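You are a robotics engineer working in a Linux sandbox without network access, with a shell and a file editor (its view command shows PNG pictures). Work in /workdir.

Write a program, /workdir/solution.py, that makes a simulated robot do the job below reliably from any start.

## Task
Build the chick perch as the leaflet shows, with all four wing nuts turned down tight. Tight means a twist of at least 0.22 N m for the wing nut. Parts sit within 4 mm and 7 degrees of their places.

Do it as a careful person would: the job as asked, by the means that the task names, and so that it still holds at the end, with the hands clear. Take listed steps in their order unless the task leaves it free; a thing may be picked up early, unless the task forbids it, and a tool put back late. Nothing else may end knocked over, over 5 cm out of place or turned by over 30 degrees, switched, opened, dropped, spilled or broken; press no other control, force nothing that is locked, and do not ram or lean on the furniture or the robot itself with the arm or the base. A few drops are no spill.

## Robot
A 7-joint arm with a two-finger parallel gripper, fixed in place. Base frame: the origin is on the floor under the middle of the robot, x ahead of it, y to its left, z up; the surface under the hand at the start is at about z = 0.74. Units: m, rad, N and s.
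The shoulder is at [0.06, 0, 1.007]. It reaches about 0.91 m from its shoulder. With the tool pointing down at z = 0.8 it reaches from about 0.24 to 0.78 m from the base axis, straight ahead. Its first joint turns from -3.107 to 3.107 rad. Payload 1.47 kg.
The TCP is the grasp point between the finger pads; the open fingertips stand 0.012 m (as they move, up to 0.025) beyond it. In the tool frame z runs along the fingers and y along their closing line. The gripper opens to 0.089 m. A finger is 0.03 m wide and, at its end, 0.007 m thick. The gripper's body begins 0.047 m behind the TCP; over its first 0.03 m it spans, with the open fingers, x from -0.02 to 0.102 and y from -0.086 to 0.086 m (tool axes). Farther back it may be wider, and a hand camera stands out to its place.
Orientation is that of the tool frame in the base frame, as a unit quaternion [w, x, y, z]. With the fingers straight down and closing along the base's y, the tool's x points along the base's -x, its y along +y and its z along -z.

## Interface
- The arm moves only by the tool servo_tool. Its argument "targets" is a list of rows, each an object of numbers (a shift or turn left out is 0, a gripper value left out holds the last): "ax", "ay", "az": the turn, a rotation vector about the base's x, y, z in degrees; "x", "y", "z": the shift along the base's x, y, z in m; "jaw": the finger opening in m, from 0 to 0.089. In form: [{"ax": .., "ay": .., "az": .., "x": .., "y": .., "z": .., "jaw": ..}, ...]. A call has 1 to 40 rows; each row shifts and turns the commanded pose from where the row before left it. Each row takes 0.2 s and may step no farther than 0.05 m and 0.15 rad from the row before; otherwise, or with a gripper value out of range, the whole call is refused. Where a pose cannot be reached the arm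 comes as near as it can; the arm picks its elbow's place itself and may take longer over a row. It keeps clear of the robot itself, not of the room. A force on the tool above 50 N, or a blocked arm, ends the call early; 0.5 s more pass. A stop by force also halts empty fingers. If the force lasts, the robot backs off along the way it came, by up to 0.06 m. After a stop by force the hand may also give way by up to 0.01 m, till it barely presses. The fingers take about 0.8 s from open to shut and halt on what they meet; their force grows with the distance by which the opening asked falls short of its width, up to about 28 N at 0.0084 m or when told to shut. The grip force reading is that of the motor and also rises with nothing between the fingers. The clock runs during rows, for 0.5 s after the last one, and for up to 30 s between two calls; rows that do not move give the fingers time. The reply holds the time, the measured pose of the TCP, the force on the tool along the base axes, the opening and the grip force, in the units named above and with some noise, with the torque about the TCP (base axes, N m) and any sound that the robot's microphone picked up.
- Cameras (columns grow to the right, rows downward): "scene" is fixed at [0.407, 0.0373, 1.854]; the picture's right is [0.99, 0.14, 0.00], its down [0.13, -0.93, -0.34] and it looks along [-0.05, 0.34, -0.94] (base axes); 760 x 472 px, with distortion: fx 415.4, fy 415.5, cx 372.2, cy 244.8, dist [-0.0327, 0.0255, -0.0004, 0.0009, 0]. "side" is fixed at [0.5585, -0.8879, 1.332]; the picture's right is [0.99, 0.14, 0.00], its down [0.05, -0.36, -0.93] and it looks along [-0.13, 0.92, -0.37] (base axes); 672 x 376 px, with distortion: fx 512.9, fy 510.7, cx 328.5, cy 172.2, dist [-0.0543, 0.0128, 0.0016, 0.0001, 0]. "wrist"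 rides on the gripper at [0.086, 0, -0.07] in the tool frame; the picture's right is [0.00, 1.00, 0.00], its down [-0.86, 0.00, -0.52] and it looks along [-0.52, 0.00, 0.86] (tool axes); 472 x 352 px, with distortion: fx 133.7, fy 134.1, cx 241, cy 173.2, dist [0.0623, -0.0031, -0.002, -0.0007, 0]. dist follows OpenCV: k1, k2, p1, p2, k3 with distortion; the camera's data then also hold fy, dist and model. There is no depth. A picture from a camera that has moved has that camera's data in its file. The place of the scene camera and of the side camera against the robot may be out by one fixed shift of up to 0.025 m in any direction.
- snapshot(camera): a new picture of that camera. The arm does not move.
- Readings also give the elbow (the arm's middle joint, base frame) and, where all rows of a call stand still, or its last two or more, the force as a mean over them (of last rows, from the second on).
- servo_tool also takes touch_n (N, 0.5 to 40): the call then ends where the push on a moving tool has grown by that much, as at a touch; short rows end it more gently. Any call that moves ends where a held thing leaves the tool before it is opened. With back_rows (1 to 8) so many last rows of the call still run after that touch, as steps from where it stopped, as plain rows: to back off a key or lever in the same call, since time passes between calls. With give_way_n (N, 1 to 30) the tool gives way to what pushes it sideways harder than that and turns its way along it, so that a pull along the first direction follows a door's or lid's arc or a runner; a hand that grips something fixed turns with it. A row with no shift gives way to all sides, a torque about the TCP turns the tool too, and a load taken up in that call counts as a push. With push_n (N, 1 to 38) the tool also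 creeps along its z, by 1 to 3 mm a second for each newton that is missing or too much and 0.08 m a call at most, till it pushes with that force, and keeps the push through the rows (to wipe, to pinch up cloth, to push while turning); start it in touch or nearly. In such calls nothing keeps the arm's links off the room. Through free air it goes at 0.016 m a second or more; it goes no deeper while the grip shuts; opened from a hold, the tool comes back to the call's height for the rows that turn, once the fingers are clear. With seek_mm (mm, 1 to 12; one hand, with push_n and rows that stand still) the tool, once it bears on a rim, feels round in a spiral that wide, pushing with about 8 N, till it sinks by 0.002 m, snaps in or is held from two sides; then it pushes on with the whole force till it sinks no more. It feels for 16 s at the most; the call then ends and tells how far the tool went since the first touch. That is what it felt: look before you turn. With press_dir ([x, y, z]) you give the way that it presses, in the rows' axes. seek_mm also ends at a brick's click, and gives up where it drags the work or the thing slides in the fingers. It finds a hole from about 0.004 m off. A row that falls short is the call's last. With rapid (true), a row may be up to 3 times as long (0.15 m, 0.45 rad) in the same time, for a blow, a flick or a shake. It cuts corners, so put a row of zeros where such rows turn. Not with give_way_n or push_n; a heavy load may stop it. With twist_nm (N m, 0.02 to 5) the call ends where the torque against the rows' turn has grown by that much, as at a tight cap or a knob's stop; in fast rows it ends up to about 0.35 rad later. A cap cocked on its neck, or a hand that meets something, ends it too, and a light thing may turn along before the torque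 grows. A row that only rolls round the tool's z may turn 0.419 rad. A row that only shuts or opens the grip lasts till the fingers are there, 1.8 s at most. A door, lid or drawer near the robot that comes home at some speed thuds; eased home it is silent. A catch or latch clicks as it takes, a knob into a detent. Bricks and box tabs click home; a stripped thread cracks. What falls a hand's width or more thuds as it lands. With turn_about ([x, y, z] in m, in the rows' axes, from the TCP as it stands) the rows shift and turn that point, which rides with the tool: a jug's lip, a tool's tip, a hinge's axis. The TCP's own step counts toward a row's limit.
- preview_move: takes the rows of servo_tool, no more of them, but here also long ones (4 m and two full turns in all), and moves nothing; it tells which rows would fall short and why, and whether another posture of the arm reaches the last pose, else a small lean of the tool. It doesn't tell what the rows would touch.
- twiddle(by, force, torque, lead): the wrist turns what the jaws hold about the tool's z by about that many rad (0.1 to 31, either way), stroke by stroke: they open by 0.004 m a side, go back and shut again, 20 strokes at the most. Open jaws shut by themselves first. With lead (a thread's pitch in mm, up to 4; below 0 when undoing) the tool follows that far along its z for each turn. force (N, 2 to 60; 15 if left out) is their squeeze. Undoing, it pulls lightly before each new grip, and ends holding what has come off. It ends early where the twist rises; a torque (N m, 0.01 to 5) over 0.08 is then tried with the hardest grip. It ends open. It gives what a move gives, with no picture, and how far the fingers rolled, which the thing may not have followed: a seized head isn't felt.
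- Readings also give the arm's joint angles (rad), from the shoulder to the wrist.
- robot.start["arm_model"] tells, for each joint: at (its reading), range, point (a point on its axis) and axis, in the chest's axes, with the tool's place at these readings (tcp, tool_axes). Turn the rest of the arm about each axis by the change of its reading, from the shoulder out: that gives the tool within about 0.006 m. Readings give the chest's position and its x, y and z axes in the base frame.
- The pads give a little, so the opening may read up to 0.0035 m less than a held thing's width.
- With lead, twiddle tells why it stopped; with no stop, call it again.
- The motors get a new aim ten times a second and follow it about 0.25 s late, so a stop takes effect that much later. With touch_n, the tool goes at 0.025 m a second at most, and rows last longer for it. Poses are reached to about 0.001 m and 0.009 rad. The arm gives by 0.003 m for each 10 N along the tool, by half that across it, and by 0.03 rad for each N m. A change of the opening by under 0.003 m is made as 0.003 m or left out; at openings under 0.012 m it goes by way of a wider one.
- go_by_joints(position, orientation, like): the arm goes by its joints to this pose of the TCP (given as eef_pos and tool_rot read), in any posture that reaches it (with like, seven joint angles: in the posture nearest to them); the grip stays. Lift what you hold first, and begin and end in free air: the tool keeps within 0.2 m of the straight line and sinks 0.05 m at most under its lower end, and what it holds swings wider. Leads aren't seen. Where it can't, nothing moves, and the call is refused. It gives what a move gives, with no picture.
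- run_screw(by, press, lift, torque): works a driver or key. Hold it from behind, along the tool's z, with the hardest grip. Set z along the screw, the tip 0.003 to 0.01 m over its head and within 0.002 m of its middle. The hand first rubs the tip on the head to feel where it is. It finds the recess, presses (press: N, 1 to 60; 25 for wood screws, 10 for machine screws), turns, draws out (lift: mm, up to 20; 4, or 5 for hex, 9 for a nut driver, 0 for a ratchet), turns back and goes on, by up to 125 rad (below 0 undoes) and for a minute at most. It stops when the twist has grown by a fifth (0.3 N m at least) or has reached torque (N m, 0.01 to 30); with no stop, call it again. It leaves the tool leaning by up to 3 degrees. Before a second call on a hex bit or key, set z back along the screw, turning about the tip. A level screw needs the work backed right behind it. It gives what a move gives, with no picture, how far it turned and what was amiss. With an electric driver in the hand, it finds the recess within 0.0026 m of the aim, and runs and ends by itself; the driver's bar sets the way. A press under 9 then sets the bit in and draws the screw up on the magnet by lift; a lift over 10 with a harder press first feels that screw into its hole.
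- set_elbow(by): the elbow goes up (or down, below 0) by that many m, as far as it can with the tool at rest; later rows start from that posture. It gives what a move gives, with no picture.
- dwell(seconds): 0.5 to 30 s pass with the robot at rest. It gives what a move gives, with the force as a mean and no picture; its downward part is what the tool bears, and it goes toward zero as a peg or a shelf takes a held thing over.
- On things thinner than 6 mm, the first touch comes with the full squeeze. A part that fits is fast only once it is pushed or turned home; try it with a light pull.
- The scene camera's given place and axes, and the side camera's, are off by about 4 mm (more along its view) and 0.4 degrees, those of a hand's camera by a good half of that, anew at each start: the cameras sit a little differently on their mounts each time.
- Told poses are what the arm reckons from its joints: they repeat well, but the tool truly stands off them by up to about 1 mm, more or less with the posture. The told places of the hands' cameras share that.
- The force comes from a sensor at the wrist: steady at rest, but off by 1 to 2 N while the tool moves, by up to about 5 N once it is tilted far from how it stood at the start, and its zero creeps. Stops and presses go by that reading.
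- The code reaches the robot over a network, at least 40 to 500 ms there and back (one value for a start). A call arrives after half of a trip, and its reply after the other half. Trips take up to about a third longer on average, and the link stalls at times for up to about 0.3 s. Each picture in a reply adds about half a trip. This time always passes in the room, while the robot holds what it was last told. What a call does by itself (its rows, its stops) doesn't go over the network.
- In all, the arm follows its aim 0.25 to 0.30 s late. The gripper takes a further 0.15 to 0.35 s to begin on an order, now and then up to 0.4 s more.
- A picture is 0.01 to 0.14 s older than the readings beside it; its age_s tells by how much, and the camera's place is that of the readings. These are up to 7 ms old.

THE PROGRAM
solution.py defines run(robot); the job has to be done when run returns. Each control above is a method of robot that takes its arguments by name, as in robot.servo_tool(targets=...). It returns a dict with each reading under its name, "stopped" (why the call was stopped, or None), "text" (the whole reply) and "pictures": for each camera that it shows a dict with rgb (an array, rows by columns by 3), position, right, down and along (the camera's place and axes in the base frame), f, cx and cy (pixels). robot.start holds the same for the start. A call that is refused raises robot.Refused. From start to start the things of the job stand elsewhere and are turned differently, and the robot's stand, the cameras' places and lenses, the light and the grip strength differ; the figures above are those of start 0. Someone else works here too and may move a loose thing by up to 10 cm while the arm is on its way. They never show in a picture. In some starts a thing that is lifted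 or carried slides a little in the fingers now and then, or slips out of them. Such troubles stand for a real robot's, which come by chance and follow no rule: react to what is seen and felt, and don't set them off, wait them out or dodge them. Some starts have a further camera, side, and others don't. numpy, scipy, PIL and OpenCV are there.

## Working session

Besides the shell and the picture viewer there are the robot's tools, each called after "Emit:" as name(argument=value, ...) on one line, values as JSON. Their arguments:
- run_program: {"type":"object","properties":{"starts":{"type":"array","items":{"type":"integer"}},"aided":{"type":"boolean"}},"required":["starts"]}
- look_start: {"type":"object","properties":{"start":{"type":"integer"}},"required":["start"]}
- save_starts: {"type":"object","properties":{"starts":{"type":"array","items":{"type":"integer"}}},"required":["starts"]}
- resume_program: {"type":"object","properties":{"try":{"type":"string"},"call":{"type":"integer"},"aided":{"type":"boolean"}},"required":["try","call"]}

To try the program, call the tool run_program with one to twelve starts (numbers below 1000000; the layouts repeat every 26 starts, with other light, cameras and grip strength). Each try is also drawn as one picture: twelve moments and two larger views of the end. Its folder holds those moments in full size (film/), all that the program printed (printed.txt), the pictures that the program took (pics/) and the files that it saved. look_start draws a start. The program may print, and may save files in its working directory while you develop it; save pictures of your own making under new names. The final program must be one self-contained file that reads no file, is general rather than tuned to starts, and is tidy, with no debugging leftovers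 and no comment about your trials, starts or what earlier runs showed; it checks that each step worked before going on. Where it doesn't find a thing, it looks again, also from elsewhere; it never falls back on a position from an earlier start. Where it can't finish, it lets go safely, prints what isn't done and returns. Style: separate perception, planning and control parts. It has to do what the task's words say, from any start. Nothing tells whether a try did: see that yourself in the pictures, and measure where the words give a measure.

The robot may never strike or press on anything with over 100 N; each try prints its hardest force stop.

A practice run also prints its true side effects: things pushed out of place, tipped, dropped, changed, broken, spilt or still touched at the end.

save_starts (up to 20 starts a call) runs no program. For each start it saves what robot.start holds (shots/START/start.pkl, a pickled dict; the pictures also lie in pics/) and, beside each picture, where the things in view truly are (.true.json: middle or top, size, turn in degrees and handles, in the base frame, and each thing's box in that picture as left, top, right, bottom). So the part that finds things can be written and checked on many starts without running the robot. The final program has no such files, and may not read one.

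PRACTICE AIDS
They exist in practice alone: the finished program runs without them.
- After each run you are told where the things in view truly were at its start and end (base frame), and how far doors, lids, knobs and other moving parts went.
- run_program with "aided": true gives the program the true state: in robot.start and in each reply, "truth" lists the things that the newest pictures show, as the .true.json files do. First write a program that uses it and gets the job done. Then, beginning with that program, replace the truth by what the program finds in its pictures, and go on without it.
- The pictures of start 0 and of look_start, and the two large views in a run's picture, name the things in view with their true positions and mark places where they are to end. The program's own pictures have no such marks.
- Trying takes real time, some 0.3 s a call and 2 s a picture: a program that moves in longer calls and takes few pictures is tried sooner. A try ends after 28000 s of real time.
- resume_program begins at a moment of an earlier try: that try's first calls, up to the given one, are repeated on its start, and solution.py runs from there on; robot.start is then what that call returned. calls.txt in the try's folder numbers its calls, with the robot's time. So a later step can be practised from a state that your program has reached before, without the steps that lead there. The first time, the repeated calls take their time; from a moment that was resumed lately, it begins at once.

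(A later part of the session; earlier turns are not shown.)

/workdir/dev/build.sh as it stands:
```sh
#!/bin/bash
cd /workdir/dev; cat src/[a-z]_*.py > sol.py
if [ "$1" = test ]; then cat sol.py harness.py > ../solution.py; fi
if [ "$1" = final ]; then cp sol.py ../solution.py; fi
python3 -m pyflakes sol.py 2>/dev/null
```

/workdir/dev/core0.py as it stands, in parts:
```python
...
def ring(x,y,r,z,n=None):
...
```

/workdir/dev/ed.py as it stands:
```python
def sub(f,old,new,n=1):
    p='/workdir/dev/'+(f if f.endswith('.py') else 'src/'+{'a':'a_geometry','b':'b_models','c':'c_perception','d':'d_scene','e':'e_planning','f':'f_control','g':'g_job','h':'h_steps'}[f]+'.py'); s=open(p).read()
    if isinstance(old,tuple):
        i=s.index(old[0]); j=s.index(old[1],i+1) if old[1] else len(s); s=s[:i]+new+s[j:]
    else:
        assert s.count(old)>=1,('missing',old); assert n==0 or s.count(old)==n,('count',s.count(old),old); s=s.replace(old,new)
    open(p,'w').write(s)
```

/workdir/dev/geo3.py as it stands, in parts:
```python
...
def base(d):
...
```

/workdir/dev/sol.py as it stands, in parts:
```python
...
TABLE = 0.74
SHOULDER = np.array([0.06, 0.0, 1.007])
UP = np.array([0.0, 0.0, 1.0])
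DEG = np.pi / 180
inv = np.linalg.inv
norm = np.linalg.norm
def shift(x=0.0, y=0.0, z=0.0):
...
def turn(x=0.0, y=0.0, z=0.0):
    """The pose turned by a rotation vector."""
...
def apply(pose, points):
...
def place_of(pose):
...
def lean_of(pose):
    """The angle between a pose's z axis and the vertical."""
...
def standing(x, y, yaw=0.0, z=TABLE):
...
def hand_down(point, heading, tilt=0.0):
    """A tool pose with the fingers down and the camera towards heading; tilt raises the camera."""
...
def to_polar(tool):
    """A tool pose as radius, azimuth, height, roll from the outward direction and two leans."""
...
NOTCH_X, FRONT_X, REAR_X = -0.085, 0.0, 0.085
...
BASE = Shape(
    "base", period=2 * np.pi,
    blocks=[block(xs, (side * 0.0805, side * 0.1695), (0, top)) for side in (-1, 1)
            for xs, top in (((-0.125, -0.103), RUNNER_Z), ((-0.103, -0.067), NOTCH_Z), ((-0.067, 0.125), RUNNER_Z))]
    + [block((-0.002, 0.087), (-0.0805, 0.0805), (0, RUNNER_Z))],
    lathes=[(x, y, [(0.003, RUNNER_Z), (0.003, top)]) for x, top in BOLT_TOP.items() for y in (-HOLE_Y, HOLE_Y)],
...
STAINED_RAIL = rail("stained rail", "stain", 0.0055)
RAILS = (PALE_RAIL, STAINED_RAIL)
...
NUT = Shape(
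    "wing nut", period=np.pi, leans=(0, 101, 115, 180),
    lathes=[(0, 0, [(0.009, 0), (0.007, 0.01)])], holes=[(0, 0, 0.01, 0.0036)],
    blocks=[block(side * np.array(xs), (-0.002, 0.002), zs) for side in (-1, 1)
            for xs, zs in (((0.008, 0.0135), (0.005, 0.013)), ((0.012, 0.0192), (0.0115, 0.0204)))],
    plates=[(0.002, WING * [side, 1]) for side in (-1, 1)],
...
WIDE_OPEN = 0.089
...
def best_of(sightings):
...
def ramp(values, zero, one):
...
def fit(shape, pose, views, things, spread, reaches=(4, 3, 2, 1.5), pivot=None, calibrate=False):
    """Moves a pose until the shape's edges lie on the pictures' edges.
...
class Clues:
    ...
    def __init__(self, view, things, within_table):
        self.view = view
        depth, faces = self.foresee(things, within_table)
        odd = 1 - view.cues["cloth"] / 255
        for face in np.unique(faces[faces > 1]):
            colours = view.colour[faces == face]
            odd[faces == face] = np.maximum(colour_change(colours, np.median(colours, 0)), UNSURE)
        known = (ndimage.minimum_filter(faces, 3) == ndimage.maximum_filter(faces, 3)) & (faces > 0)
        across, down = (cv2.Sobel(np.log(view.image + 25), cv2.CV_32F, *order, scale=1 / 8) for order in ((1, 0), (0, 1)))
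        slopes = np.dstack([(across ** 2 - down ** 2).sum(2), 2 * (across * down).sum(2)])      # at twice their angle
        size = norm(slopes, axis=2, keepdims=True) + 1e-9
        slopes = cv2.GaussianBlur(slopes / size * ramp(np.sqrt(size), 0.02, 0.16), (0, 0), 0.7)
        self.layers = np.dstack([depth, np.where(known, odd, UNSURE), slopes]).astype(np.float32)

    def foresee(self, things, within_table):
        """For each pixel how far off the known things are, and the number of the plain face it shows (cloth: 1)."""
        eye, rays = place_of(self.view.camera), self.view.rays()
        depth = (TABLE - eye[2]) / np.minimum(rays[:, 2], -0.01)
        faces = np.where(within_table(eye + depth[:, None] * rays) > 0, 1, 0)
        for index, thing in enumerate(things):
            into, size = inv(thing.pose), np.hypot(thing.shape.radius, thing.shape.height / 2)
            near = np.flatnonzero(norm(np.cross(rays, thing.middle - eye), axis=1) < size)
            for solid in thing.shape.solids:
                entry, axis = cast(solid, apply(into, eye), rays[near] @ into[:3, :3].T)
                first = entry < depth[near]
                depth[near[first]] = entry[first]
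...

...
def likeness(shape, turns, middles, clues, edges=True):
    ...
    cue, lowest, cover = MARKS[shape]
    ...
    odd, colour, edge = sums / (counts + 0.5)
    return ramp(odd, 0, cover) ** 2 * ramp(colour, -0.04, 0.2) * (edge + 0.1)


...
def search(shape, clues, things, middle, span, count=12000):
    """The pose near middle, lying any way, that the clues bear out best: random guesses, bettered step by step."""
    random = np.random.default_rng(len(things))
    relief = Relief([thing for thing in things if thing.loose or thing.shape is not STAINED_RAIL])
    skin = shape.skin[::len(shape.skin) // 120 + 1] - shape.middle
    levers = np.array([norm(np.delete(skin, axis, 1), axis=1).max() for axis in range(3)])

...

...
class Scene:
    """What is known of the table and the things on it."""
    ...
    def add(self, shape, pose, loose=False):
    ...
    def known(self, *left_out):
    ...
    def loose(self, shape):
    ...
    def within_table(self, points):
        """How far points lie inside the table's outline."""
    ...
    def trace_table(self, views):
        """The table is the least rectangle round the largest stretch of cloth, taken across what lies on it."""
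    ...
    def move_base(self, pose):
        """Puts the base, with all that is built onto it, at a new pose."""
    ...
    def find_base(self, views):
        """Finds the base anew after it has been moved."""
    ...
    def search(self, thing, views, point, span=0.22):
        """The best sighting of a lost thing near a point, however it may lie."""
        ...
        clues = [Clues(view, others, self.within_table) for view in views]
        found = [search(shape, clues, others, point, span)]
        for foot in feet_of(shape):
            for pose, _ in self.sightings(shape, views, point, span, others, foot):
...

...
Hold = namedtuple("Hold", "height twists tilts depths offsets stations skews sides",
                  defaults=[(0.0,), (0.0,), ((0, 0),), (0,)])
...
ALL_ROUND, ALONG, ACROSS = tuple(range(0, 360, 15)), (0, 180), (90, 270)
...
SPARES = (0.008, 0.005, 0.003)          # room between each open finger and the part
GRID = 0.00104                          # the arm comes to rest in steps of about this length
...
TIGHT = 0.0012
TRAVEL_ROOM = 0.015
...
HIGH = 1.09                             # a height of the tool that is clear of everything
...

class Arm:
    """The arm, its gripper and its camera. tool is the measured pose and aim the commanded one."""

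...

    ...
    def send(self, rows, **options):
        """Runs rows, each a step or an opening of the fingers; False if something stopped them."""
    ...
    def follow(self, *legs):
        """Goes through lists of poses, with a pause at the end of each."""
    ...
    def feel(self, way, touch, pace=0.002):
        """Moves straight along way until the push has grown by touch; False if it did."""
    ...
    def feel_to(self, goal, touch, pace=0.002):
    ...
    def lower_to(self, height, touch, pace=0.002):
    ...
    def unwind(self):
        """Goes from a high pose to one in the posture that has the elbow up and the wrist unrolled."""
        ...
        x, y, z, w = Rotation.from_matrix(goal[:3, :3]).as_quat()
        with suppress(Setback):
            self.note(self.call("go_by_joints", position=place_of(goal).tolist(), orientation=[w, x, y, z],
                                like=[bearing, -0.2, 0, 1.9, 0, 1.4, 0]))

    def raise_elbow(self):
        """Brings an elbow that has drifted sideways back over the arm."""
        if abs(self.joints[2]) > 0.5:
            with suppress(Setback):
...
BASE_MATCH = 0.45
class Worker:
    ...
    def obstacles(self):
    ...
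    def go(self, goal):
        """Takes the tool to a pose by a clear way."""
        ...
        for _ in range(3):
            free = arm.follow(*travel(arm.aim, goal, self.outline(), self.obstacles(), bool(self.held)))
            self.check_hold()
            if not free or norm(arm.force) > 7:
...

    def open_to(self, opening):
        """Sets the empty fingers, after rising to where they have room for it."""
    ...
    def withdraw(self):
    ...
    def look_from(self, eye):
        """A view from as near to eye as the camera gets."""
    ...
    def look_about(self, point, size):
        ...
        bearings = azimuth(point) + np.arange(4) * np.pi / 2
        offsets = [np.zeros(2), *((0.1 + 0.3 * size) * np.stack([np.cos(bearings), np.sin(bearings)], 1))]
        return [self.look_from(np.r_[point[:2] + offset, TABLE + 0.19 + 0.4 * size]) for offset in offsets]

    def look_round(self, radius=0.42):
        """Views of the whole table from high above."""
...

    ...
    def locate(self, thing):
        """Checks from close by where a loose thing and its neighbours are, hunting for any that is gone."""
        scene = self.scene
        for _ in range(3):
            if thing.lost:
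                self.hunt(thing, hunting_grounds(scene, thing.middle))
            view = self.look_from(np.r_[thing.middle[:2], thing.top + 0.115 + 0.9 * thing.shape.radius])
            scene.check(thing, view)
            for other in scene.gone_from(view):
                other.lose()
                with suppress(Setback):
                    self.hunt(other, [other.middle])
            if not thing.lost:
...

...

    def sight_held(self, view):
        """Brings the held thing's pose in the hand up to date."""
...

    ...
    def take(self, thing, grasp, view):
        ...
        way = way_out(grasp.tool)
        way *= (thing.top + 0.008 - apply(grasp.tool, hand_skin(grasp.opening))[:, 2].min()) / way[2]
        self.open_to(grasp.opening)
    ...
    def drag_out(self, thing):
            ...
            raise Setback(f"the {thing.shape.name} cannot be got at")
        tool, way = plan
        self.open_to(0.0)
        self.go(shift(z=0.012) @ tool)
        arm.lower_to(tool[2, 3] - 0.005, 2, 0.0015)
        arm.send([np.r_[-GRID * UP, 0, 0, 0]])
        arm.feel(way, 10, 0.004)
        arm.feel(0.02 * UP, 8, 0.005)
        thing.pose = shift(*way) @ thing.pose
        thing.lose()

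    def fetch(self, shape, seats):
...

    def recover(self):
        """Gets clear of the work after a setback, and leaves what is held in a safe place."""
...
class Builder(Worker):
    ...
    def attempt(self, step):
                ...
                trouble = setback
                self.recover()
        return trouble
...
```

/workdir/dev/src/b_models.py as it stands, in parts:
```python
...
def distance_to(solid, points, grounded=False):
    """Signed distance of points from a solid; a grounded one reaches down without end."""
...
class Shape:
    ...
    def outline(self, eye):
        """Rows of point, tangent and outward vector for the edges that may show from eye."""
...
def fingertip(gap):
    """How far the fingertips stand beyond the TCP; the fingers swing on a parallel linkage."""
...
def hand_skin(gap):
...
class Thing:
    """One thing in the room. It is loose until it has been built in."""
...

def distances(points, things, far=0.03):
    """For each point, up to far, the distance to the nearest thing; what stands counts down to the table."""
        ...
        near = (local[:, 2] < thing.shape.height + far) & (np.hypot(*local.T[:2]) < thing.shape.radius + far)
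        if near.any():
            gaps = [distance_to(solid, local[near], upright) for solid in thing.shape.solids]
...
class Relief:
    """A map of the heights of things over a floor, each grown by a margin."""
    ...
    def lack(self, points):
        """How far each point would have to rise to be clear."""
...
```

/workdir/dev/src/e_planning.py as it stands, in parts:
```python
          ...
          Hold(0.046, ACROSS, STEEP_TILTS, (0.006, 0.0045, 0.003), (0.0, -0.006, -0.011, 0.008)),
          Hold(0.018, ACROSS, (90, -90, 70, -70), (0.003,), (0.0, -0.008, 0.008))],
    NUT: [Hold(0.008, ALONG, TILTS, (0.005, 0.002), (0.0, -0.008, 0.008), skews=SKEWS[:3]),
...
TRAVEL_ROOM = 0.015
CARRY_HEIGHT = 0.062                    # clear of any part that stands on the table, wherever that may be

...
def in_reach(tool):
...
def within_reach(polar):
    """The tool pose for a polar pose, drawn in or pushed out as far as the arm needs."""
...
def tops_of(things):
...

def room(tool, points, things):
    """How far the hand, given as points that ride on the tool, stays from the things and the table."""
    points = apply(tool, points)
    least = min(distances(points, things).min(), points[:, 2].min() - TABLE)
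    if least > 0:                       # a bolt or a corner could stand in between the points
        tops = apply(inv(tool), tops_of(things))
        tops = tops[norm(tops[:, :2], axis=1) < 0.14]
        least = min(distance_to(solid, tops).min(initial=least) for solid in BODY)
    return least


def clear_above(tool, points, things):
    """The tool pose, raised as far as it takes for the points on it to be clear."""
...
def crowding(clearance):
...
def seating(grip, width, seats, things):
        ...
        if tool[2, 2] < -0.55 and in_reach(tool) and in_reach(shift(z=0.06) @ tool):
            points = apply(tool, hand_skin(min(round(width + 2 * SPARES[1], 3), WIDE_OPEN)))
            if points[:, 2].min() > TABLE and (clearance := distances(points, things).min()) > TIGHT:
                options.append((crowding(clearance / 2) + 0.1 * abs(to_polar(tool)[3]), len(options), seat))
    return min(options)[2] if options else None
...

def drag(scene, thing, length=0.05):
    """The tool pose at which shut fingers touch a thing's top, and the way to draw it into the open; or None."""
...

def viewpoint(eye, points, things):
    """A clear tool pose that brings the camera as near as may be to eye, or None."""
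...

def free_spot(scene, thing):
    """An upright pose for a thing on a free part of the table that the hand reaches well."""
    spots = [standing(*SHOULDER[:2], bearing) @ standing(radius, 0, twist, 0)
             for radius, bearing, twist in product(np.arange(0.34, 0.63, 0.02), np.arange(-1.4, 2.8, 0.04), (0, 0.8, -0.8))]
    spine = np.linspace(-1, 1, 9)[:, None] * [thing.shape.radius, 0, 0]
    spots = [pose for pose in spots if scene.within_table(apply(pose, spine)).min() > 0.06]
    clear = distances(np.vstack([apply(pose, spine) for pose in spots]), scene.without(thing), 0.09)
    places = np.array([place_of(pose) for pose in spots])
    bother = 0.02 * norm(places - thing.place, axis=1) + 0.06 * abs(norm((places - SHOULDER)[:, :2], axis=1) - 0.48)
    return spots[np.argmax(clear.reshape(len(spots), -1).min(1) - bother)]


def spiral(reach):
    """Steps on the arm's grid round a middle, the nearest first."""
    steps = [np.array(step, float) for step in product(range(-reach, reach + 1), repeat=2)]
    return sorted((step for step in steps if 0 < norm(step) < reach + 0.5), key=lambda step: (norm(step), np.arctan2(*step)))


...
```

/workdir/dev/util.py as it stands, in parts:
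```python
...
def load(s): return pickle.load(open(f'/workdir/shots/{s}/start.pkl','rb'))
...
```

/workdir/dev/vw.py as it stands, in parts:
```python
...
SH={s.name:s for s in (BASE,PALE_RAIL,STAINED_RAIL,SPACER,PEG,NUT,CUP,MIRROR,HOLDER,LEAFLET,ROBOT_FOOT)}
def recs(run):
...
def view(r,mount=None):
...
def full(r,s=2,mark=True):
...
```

```bash
cd /workdir/dev; cat > e4.py <<'E'
from ed import sub
sub('e',('def room(tool','def clear_above'),'''def room(tool, points, things):
    """How far the hand, given as points that ride on the tool, stays from the things; 0 if it meets the table."""
    points = apply(tool, points)
    least = distances(points, things).min() if points[:, 2].min() > TABLE + TIGHT else 0.0
    if least > 0:                       # a bolt or a corner could stand in between the points
        tops = apply(inv(tool), tops_of(things))
        tops = tops[norm(tops[:, :2], axis=1) < 0.14]
        least = min(distance_to(solid, tops).min(initial=least) for solid in BODY)
    return least


''')
sub('e',('            points = apply(tool, hand_skin(min(round(width + 2','                options.append((crowding(clearance / 2)'),'''            clearance = room(tool, hand_skin(min(round(width + 2 * SPARES[1], 3), WIDE_OPEN)), things)
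            if clearance > TIGHT:
''')
sub('e','Hold(0.018, ACROSS, (90, -90, 70, -70), (0.003,), (0.0, -0.008, 0.008))','Hold(0.012, ACROSS, (90, -90, 70, -70), (0.003,), (0.0, -0.006, 0.006))')
sub('e',('def free_spot','def spiral'),'''def free_spot(scene, thing):
    """An upright pose for a thing where the hand reaches it well, and has room to lean to any side."""
    spots = [standing(*SHOULDER[:2], bearing) @ standing(radius, 0, twist, 0) for radius, bearing, twist in product(
        np.arange(0.32, 0.63, 0.02), np.arange(-1.4, 2.8, 0.04), (0, 0.8, -0.8) if thing.shape in RAILS else (0,))]
    spine = np.linspace(-1, 1, 7)[:, None] * [thing.shape.radius, 0, 0]
    tops = tops_of(scene.known(thing))

    def worth(spot):
        points = apply(spot, spine)
        free = (norm(points[:, None, :2] - tops[:, :2], axis=2) - 0.8 * (tops[:, 2] - TABLE)).min()
        return (min(free, 0.07) - 0.02 * norm(place_of(spot) - thing.place)
                - 0.1 * abs(norm((place_of(spot) - SHOULDER)[:2]) - 0.48))

    return max((spot for spot in spots if scene.within_table(apply(spot, spine)).min() > 0.06), key=worth)


''')
E
python3 e4.py; ./build.sh; cat d7.py | head -50; cat d6.py | head -40
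```

```text
# regrasp chains on found poses
from vw import *
import time
def chain(sc,th):
    out=[]
    for n in range(4):
        if is_upright(th.shape,th.pose) and (n or th.place[2]<TABLE+.003): return out+['UP']
        spot=free_spot(sc,th); g=rough_grasp(th,spot,sc.without(th))
        if g is None: return out+['NONE']
        seat=next(s for s in (seating(g.grip,g.width,P,sc.without(th)) for P in resting_poses(th.shape,spot)) if s is not None)
        l=lean_of(seat)/DEG; out.append('c%.1f w%.0f t%.0f>l%.0f'%(g.cost,g.width*1e3,np.arccos(min(1,-g.tool[2,2]))/DEG,l))
        th.pose=standing(*place_of(seat)[:2]) if l<RIGHTING else plainest(th.shape,seat)
    return out+['LOOP']
if __name__=='__main__':
  for key,name,p,e,things,table in pickle.load(open('found.pkl','rb')):
    if len(sys.argv)>1 and name not in sys.argv[1].split(',') and key not in sys.argv[1].split(','): continue
    sc=Scene(); sc.table=table; sc.things=[Thing(SH[n],q,l) for n,q,l in things]; th=sc.add(SH[name],p,True)
    if is_upright(th.shape,p): continue
    t0=time.time(); l=lean_of(p)/DEG; z=th.middle[2]*1e3-740
    print(key,name[:6],'l%.0f z%.0f'%(l,z),*chain(sc,th),'%.0fs'%(time.time()-t0),flush=True)
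# hunts + regrasp planning on the drop data
from vw import *
import time,os
NAMES = {'spacer': 'round spacer', 'peg': 'wooden peg', 'cup': 'treat cup', 'mirror': 'small mirror'}
def cases(runs=('025_start2','025_start9','025_start13','025_start18','025_start23')):
    for run in runs:
        R=recs(run); D=pickle.load(open(f'/workdir/runs/{run}/drops.pkl','rb'))
        sc=Scene(); sc.trace_table([view(r) for r in R[:6]])
        for k,(name,at,n0,n1) in enumerate(D):
            things=[Thing(SH[n],p,l) for n,p,l in R[n0]['things']]
            s=SH[name]; tr={}
            for r in R[n0:n1]:
                for t in r['truth']:
                    if t['name']==NAMES.get(name,name) and all(norm(apply(o.pose,[0,0,o.shape.height/2])-t['centre'])>0.006 for o in things if o.shape is s): tr[tuple(t['centre'])]=t
            t=min(tr.values(),key=lambda t:norm(np.array(t['centre'])[:2]-place_of(at)[:2])) if tr else None
            sc.things=things
            yield run,k,s,at,R[n0:n1],things,sc,t
if __name__=='__main__':
    out=[]
    for run,k,s,at,RR,things,sc,t in cases():
        if not t: continue
        th=sc.add(s,at,True); th.lose(); V=[view(r) for r in RR]
        p,score=sc.search(th,V,apply(at,s.middle)); th.pose=p; th.lost=False
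        e=(th.middle-t['centre'])*1e3
        v=min(V,key=lambda v:norm(place_of(v.camera)-th.middle)+(1-bare_share(th,v,sc.known(th))[1])*.2)
        ed=fit(s,p,[v],sc.known(th),[0.0005]*6,(2,)).score
        print('%s/%d %s sc %.2f e %.0f z %.0f t %s>%.0f bare %.2f edges %.2f'%(run[9:],k,s.name[:6],score,norm(e),t['centre'][2]*1e3-740,t['tilt'],lean_of(p)/DEG,bare_share(th,v,sc.known(th))[0],ed),flush=True)
        out.append((run[9:]+'/%d'%k,s.name,p,norm(e),[(o.shape.name,o.pose,o.loose) for o in sc.without(th)],sc.table))
    pickle.dump(out,open('found.pkl','wb'))
```

```bash
cd /workdir/dev; timeout 560 python3 d7.py 2>&1 | cut -c1-110 | awk '{printf "%s | ", $0} NR%2==0{print ""}'
```

```text
2/0 mirror l91 z6 c2.1 w56 t1>l90 c3.0 w56 t38>l0 UP 1s | 2/1 spacer l91 z18 c4.0 w34 t46>l0 UP 2s | 
2/3 cup l48 z15 c1.4 w45 t6>l0 UP 0s | 2/4 spacer l90 z18 c1.5 w34 t0>l90 c3.6 w34 t45>l0 UP 4s | 
2/5 wing n l115 z6 NONE 0s | 2/6 spacer l90 z18 c3.7 w34 t45>l0 UP 1s | 
2/7 wing n l102 z8 c3.3 w31 t2>l101 c4.1 w38 t49>l30 UP 2s | 2/8 peg l92 z10 c4.2 w18 t40>l0 UP 1s | 
2/9 wing n l101 z8 c3.0 w38 t4>l101 c4.1 w38 t49>l30 UP 1s | 2/11 staine l8 z45 c0.6 w34 t8>l0 UP 1s | 
9/0 peg l81 z8 c3.2 w18 t29>l0 UP 1s | 9/1 spacer l90 z18 c1.7 w45 t0>l90 c5.3 w34 t45>l0 UP 3s | 
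9/2 spacer l90 z19 c2.0 w45 t0>l90 c3.2 w34 t52>l0 UP 3s | 9/4 spacer l90 z18 c3.1 w34 t15>l20 UP 2s | 
9/6 mirror l90 z47 c3.4 w56 t38>l0 UP 1s | 9/9 spacer l89 z57 c3.5 w34 t44>l0 UP 4s | 
9/10 peg l81 z8 c3.3 w18 t29>l0 UP 1s | 9/11 spacer l90 z18 c3.1 w34 t45>l0 UP 1s | 
9/14 staine l88 z18 c0.7 w19 t2>l45 UP 2s | 9/15 pale r l89 z99 c0.5 w19 t1>l45 UP 2s | 
13/0 peg l100 z43 c4.4 w18 t48>l0 UP 1s | 13/3 cup l48 z57 c3.2 w45 t32>l0 UP 1s | 
13/6 mirror l89 z6 NONE 0s | 13/7 peg l82 z8 NONE 1s | 
13/9 wing n l101 z8 NONE 1s | 13/11 staine l91 z55 c0.6 w19 t1>l45 UP 2s | 
13/12 staine l89 z17 c0.6 w19 t1>l45 UP 2s | 18/0 peg l81 z9 c2.8 w18 t29>l0 UP 1s | 
18/4 peg l81 z9 c3.5 w18 t29>l0 UP 1s | 18/6 wing n l101 z9 NONE 1s | 
18/10 mirror l91 z19 NONE 0s | 23/1 spacer l89 z18 c3.1 w34 t44>l0 UP 2s | 
23/4 spacer l90 z18 c2.1 w34 t15>l20 UP 2s | 23/5 peg l81 z9 c2.9 w18 t29>l0 UP 1s | 
23/6 cup l48 z59 c1.2 w45 t6>l0 UP 0s | 23/8 spacer l90 z56 c3.3 w34 t48>l0 UP 2s | 
23/9 peg l82 z8 c3.3 w18 t30>l0 UP 0s | 23/10 mirror l89 z50 c4.2 w56 t38>l0 UP 1s | 
```

```bash
cd /workdir/dev; cat > e5.py <<'E'
from ed import sub
sub('b',('def distances(points','        if near.any():'),'''def distances(points, things, far=0.03, grounded=True):
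    """For each point, up to far, the distance to the nearest thing; if grounded, what stands counts down to the table."""
    least = np.full(len(points), far)
    for thing in things:
        local = apply(inv(thing.pose), points)
        upright = grounded and thing.pose[2, 2] > 0.98
        near = (local[:, 2] < thing.shape.height + far) & (np.hypot(*local.T[:2]) < thing.shape.radius + far)
''')
sub('e','def room(tool, points, things):','def room(tool, points, things, grounded=True):')
sub('e','least = distances(points, things).min() if','least = distances(points, things, grounded=grounded).min() if')
sub('e',('def drag(scene','def viewpoint'),'''def drag(scene, thing, stages=(1.0, 0.0, 0.5, 0.25, 0.75)):
    """For drawing a thing into the open: the tool pose with shut fingers on its top, and the way from there; or None."""
    things, fingers = scene.known(thing), hand_skin(0.0)
    points, core = apply(thing.pose, thing.shape.skin), apply(thing.pose, thing.shape.core)
    top = np.r_[points[points[:, 2] > thing.top - 0.002, :2].mean(0), thing.top]

    def openness(way):
        return distances(np.array([top + way + 0.01 * UP]), things, 0.06)[0]

    def passable(way):
        swept = np.vstack([core + stage * way + 0.002 * UP for stage in stages])
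        return scene.within_table(top + way) > 0.05 and distances(swept, things, grounded=False).min() > 0

    def clear(poses, grounded=False):
        return all(in_reach(pose) and room(pose, fingers, things, grounded) > 2 * TIGHT for pose in poses)

    def accessible(tool):
        *inner, outer = way_in(tool)[::-1]
        return clear([tool, *inner]) and clear([outer], grounded=True)

    tools = []
    for tilt, lean, heading in product((0, 12, -12, 25, -25, 40, -40, 52, -52), (0, 20, -20, 40, -40), ALL_ROUND):
        for offset in (0.016 * np.sign(tilt),) if tilt else (0.0, 0.012, -0.012):
            tool = (hand_down(top, heading * DEG) @ turn(x=lean * DEG) @ turn(y=tilt * DEG)
                    @ shift(offset, -0.0068 * np.sign(lean), -fingertip(0.0)))
            if tool[2, 2] < -0.55 and accessible(tool):
                tools.append(tool)
    tools.sort(key=lambda tool: tool[2, 2])
    ways = [length * turn(z=bearing * DEG)[:3, 0] for length, bearing in product((0.06, 0.035), ALL_ROUND)]
    ways = sorted((way for way in ways if openness(way) > openness(0 * UP) + 0.004 and passable(way)), key=openness)
    for way, tool in product(ways[::-1], tools):
        if clear(shift(*stage * way) @ tool for stage in stages) and accessible(shift(*way) @ tool):
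            return tool, way
    return None


def way_in(tool):
    """Poses that lead along the fingers to just over a tool pose."""
    return [shift(z=0.008) @ tool @ shift(z=-back) for back in (0.06, 0.04, 0.02, 0.0)]


def along(corners, count):
    """Evenly timed radii and azimuths on a way by corners."""
    marks = np.cumsum(np.r_[0, abs(np.diff(corners, axis=0) / STRIDE[:2]).max(1)])
    return np.stack([np.interp(np.linspace(0, marks[-1], count), marks, column) for column in corners.T], 1)


def route(scene, start, end):
    """The corners by which to carry a small part: round the perch rather than over it, where a fall does most harm."""
    rails = [thing for thing in scene.built if thing.shape is STAINED_RAIL]
    first, *ring, last = (to_polar(pose)[:2] for pose in (start, *(scene.base.pose @ shift(*at) @ turn(x=np.pi) for at in RING), end))

    def harm(corners):
        radii, bearings = along(np.array([first, *corners, last]), 80).T
        points = np.c_[SHOULDER[:2] + radii[:, None] * np.c_[np.cos(bearings), np.sin(bearings)], 0 * radii + TABLE]
        weights = (1 + 15 * ramp(distances(points, rails, 0.07), 0.07, 0.03) + 2 * ramp(distances(points, scene.things), 0.03, 0.01)
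                   + 40 * ramp(scene.within_table(points), 0.075, 0.02) + 40 * (abs(radii - 0.46) > 0.26))
        return weights[1:] @ norm(np.diff(points, axis=0), axis=1)

    return min(([ring[(entry + sense * step) % len(ring)] for step in range(count)]
                for count, entry, sense in product(range(6 if rails else 1), range(len(ring)), (1, -1))), key=harm)


def travel(start, end, points, things, low, by=()):
    """A clear way for points on the tool: up, round the robot or by some corners, and down, as lists of poses.

    A low way is for a load: it keeps just over the loose parts, and rises only where something stands higher.
    """
    def count(first, last):
        return int(np.ceil(abs(last - first) / STRIDE[:len(first)] - 0.05).max())

    def leg(first, last):
        return [within_reach(polar) for polar in np.linspace(first, last, count(first, last) + 1)[1:]]

    first, last, fine = to_polar(start), to_polar(end), 4
    relief = Relief(things, TABLE + CARRY_HEIGHT, TRAVEL_ROOM)
    corners = np.array([first[:2], *by, last[:2]])
    polars = np.linspace(first, last, fine * max(1, count(first, last), sum(map(count, corners, corners[1:]))) + 1)
    polars[:, :2] = along(corners, len(polars))
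    apart = abs(np.subtract.outer(*[np.arange(len(polars))] * 2)) / fine
    needs = np.full(len(polars), TABLE if low else max(first[2], last[2]))
    needs[[0, -1]] = np.maximum(needs[0], (first[2], last[2]))
    for _ in range(6):
        polars[:, 2] = np.minimum((needs - 0.025 * np.maximum(apart - 1, 0)).max(1), 1.17)
        lacks = np.array([relief.lack(apply(within_reach(polar), points)).max() for polar in polars])
        if lacks.max() < 0.001:
            break
        needs = np.where(lacks > 0, np.maximum(needs, polars[:, 2] + lacks), needs)
    legs = [leg(first, polars[0]), [within_reach(polar) for polar in polars[fine::fine]], leg(polars[-1], last)]
    legs = [poses for poses in legs if poses]
    legs[-1][-1] = end
    return legs


''')
sub('e','''CARRY_HEIGHT = 0.062 ''','''STRIDE = np.array([0.03, 0.05, 0.03, 0.11, 0.09, 0.09])        # the most that a polar pose changes in one row
RING = ((-0.145, 0), (-0.145, -0.2), (FRONT_X, -0.225), (REAR_X, -0.225), (0.17, -0.2),     # points round the base
        (0.17, 0), (0.17, 0.2), (REAR_X, 0.225), (FRONT_X, 0.225), (-0.145, 0.2))
CARRY_HEIGHT = 0.062 ''')
sub('g','''            free = arm.follow(*travel(arm.aim, goal, self.outline(), self.obstacles(), bool(self.held)))
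''','''            by = route(self.scene, arm.aim, goal) if self.held and self.held.shape not in RAILS else ()
            free = arm.follow(*travel(arm.aim, goal, self.outline(), self.obstacles(), bool(self.held), by))
''')
sub('g',('''        tool, way = plan
''','''        thing.pose = shift(*way) @ thing.pose'''),'''        tool, way = plan
        self.open_to(0.0)
        self.go(way_in(tool)[0])
        if arm.feel_to(way_in(tool)[-1], 4, 0.004):
            arm.lower_to(tool[2, 3] - 0.005, 2, 0.0015)
            arm.send([np.r_[-GRID * UP, 0, 0, 0]])
            arm.feel(way, 10, 0.004)
        for pose in way_in(arm.aim)[::-3]:
            arm.feel_to(pose, 8, 0.005)
''')
sub('g',('''        offsets = [np.zeros(2), *((0.1''','    def look_round'),'''        eyes = point[:2] + np.vstack([np.zeros(2), (0.1 + 0.3 * size) * np.c_[np.cos(bearings), np.sin(bearings)]])
        tops = [thing.top for thing in self.scene.built if norm((thing.place - point)[:2]) < thing.shape.radius + 0.05]
        return [self.look_from(np.r_[eye, max([TABLE + 0.19 + 0.4 * size, *np.add(tops, 0.09)])]) for eye in eyes]

''')
sub('g',('''        scene = self.scene
        pose, score = fit(BASE, scene.base.pose, views, scene.known(scene.base)''','    def sight_held'),'''        scene = self.scene
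        attempt = partial(fit, BASE, scene.base.pose, views, scene.known(scene.base), pivot=shift(*about))
        found = attempt((0.002, 0.002, 0.0006, 0, 0, 0.012))
        if found.score < 0.7:
            found = best_of([found, attempt((0.01, 0.01, 0.0006, 0, 0, 0.05), (12, 8, 5, 3, 2, 1.5))])
        if found.score < BASE_MATCH:
            raise BaseMoved("the base has moved")
        scene.move_base(found.pose)

''')
sub('f','''class Arm:''','''class BaseMoved(Setback):
    """The base is no longer where it was seen."""


class Arm:''')
sub('g','def recover(self):','def recover(self, setback):')
sub('g','''        with suppress(Setback):
            self.withdraw()
        if arm.height > HIGH - 0.1 and not self.held:
            with suppress(Setback):
                arm.unwind()
''','''        with suppress(Setback):
            self.withdraw()
            if not self.held:
                arm.unwind()
            if isinstance(setback, BaseMoved):
                self.scene.find_base(self.look_round())
''')
sub('h','self.recover()','self.recover(setback)')
sub('g','way *= (thing.top + 0.008 - apply','way *= (thing.top + (0.024 if thing.astray else 0.008) - apply')
# search
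sub('c','''        self.view = view
        depth, faces = self.foresee(things, within_table)
''','''        self.view, self.within_table = view, within_table
        depth, faces = self.foresee(things)
''')
sub('c','def foresee(self, things, within_table):','def foresee(self, things):')
sub('c','np.where(within_table(eye + depth[:, None] * rays) > 0, 1, 0)','np.where(self.within_table(eye + depth[:, None] * rays) > 0.008, 1, 0)')
sub('c','''    return ramp(odd, 0, cover) ** 2 * ramp(colour, -0.04, 0.2) * (edge + 0.1)''','''    on_table = ramp(clues[0].within_table(middles), 0, 0.03)
    return ramp(odd, 0, cover) ** 2 * ramp(colour, -0.04, 0.2) * (edge + 0.1) * on_table''')
sub('c','''    """The pose near middle, lying any way, that the clues bear out best: random guesses, bettered step by step."""
    random = np.random.default_rng(len(things))
    relief = Relief([thing for thing in things if thing.loose or thing.shape is not STAINED_RAIL])
''','''    """The pose near middle, lying any way on the table or on the things, that the clues bear out best.

    Random guesses are bettered step by step.
    """
    random, relief = np.random.default_rng(int(clues[0].view.image.sum())), Relief(things)
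''')
sub('d','''        found = [search(shape, clues, others, point, span)]
''','''        under_rails = [other for other in others if other.loose or other.shape is not STAINED_RAIL]
        found = [search(shape, clues, things, point, span) for things in (others, under_rails)]
''')
E
python3 e5.py; ./build.sh; cat > d9.py <<'E'
from vw import *
import time
def state(run,call,name):
    R=recs(run); r=[r for r in R if r['call']>=call][0]; sc=Scene(); sc.trace_table([view(x) for x in R[:6]])
    sc.things=[Thing(SH[n],p,l) for n,p,l in r['things']]; sc.base=[t for t in sc.things if t.shape is BASE][0]
    return sc,R,r
def show(sc,th):
    t0=time.time(); p=drag(sc,th); B=inv(sc.base.pose)
    print(th.shape.name,apply(B,th.middle).round(3),None if p is None else ('axis',(B[:3,:3]@p[0][:3,2]).round(2),'x',(B[:3,:3]@p[0][:3,0]).round(2),'way',(B[:3,:3]@p[1]).round(3)),'%.0fs'%(time.time()-t0),flush=True)
if __name__=='__main__':
    for run,call in (('027_start161',781),('027_start162',739)):
        sc,R,r=state(run,call,'wing nut'); th=[t for t in sc.loose(NUT) if lean_of(t.pose)>1][0]; show(sc,th)
    for key,name,p,e,things,table in pickle.load(open('found.pkl','rb')):
        if key in '2/5 13/6 13/7 13/9 18/6 18/10'.split():
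            sc=Scene(); sc.table=table; sc.things=[Thing(SH[n],q,l) for n,q,l in things]; th=sc.add(SH[name],p,True); sc.base=[t for t in sc.things if t.shape is BASE][0]; show(sc,th)
    print((hand_down((0,0,0),0)@turn(y=.4)@shift(.016,0,-fingertip(0))@np.r_[hand_skin(0.0).T,np.ones((1,len(hand_skin(0.0))))])[2].min(),(hand_down((0,0,0),0)@turn(x=.4)@shift(0,-.0068,-fingertip(0))@np.r_[hand_skin(0.0).T,np.ones((1,len(hand_skin(0.0))))])[2].min())
E
python3 d9.py
```

```text
Traceback (most recent call last):
  File "/workdir/dev/d9.py", line 12, in <module>
    sc,R,r=state(run,call,'wing nut'); th=[t for t in sc.loose(NUT) if lean_of(t.pose)>1][0]; show(sc,th)
                                          ~~~~~~~~~~~~~~~~~~~~~~~~~~~~~~~~~~~~~~~~~~~~~~~^^^
IndexError: list index out of range
```

```bash
cd /workdir/dev; sed -i 's/,781),/,782),/; s/,739)):/,740)):/' d9.py; python3 d9.py
```

```text
wing nut [-0.019 -0.15   0.046] None 5s
wing nut [0.057 0.102 0.045] None 5s
wing nut [ 0.046 -0.243  0.006] ('axis', array([-0.,  0., -1.]), 'x', array([ 0.71, -0.71, -0.  ]), 'way', array([-0.025,  0.025,  0.   ])) 7s
mirror [ 0.289 -0.031  0.005] ('axis', array([ 0.3 , -0.17, -0.94]), 'x', array([-0.5 , -0.87,  0.  ]), 'way', array([ 0.042, -0.042, -0.   ])) 3s
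peg [-0.002  0.179  0.008] ('axis', array([-0., -0., -1.]), 'x', array([-0.71,  0.71,  0.  ]), 'way', array([-0.03 ,  0.017,  0.   ])) 6s
wing nut [ 0.068 -0.189  0.008] None 4s
wing nut [0.104 0.051 0.007] ('axis', array([ 0.,  0., -1.]), 'x', array([ 0.71, -0.71, -0.  ]), 'way', array([ 0.052, -0.03 ,  0.   ])) 4s
mirror [ 0.177 -0.272  0.017] ('axis', array([ 0.15, -0.15, -0.98]), 'x', array([ 0.69, -0.69,  0.21]), 'way', array([ 0.03 , -0.052, -0.   ])) 4s
0.0 0.0
```

```bash
cd /workdir/dev; cat > d10.py <<'E'
from d9 import *
import sol,inspect
src=inspect.getsource(sol.drag).replace("    for way, tool in product","    B=inv(scene.base.pose)[:3,:3]; print(len(tools),[(B@t[:3,2]).round(1).tolist() for t in tools[:4]],len(ways),[(B@w*1e3).round().tolist()[:2] for w in ways[::-1][:6]],round(openness(0*UP),4),apply(inv(scene.base.pose),top).round(3),sum(passable(.035*turn(z=b*DEG)[:3,0]) for b in ALL_ROUND))\n    for way, tool in product")
exec(src,sol.__dict__)
for run,call in (('027_start161',782),('027_start162',740)):
    sc,R,r=state(run,call,'wing nut'); th=[t for t in sc.loose(NUT) if lean_of(t.pose)>1][0]; sol.drag(sc,th)
for key,name,p,e,things,table in pickle.load(open('found.pkl','rb')):
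    if key in '13/9'.split():
        sc=Scene(); sc.table=table; sc.things=[Thing(SH[n],q,l) for n,q,l in things]; th=sc.add(SH[name],p,True); sc.base=[t for t in sc.things if t.shape is BASE][0]; sol.drag(sc,th)
        print([(t.shape.name,apply(inv(sc.base.pose),t.place).round(3)) for t in sc.things if norm(t.place-th.place)<.14])
E
python3 d10.py
```

```text
0 [] 20 [[-16.0, -58.0], [-0.0, -60.0], [-30.0, -52.0], [15.0, -58.0], [30.0, -52.0], [-42.0, -42.0]] 0.0012 [-0.019 -0.147  0.055] 12
0 [] 7 [[-16.0, -31.0], [-12.0, -59.0], [-11.0, 33.0], [-19.0, 57.0], [-19.0, 29.0], [-7.0, -34.0]] 0.0105 [0.057 0.105 0.055] 14
47 [[-0.0, -0.0, -1.0], [-0.0, -0.0, -1.0], [-0.0, -0.0, -1.0], [-0.0, -0.0, -1.0]] 0 [] 0.0206 [ 0.068 -0.192  0.017] 2
[('wing nut', array([ 0.01 , -0.236, -0.   ])), ('spacer', array([-0.009, -0.096,  0.037])), ('cup', array([ 0.033, -0.103,  0.034])), ('spacer', array([ 0.035, -0.211, -0.005])), ('wing nut', array([ 0.069, -0.198,  0.009]))]
```

```bash
cd /workdir/dev; sed -i "s/^CHAOS = .*/CHAOS = {'wing nut': (4, 1), 'cup': (1, 1), 'mirror': (1, 1)}/" harness.py; ./build.sh test; python3 -c "import sol"
```

```text
(no output)
```

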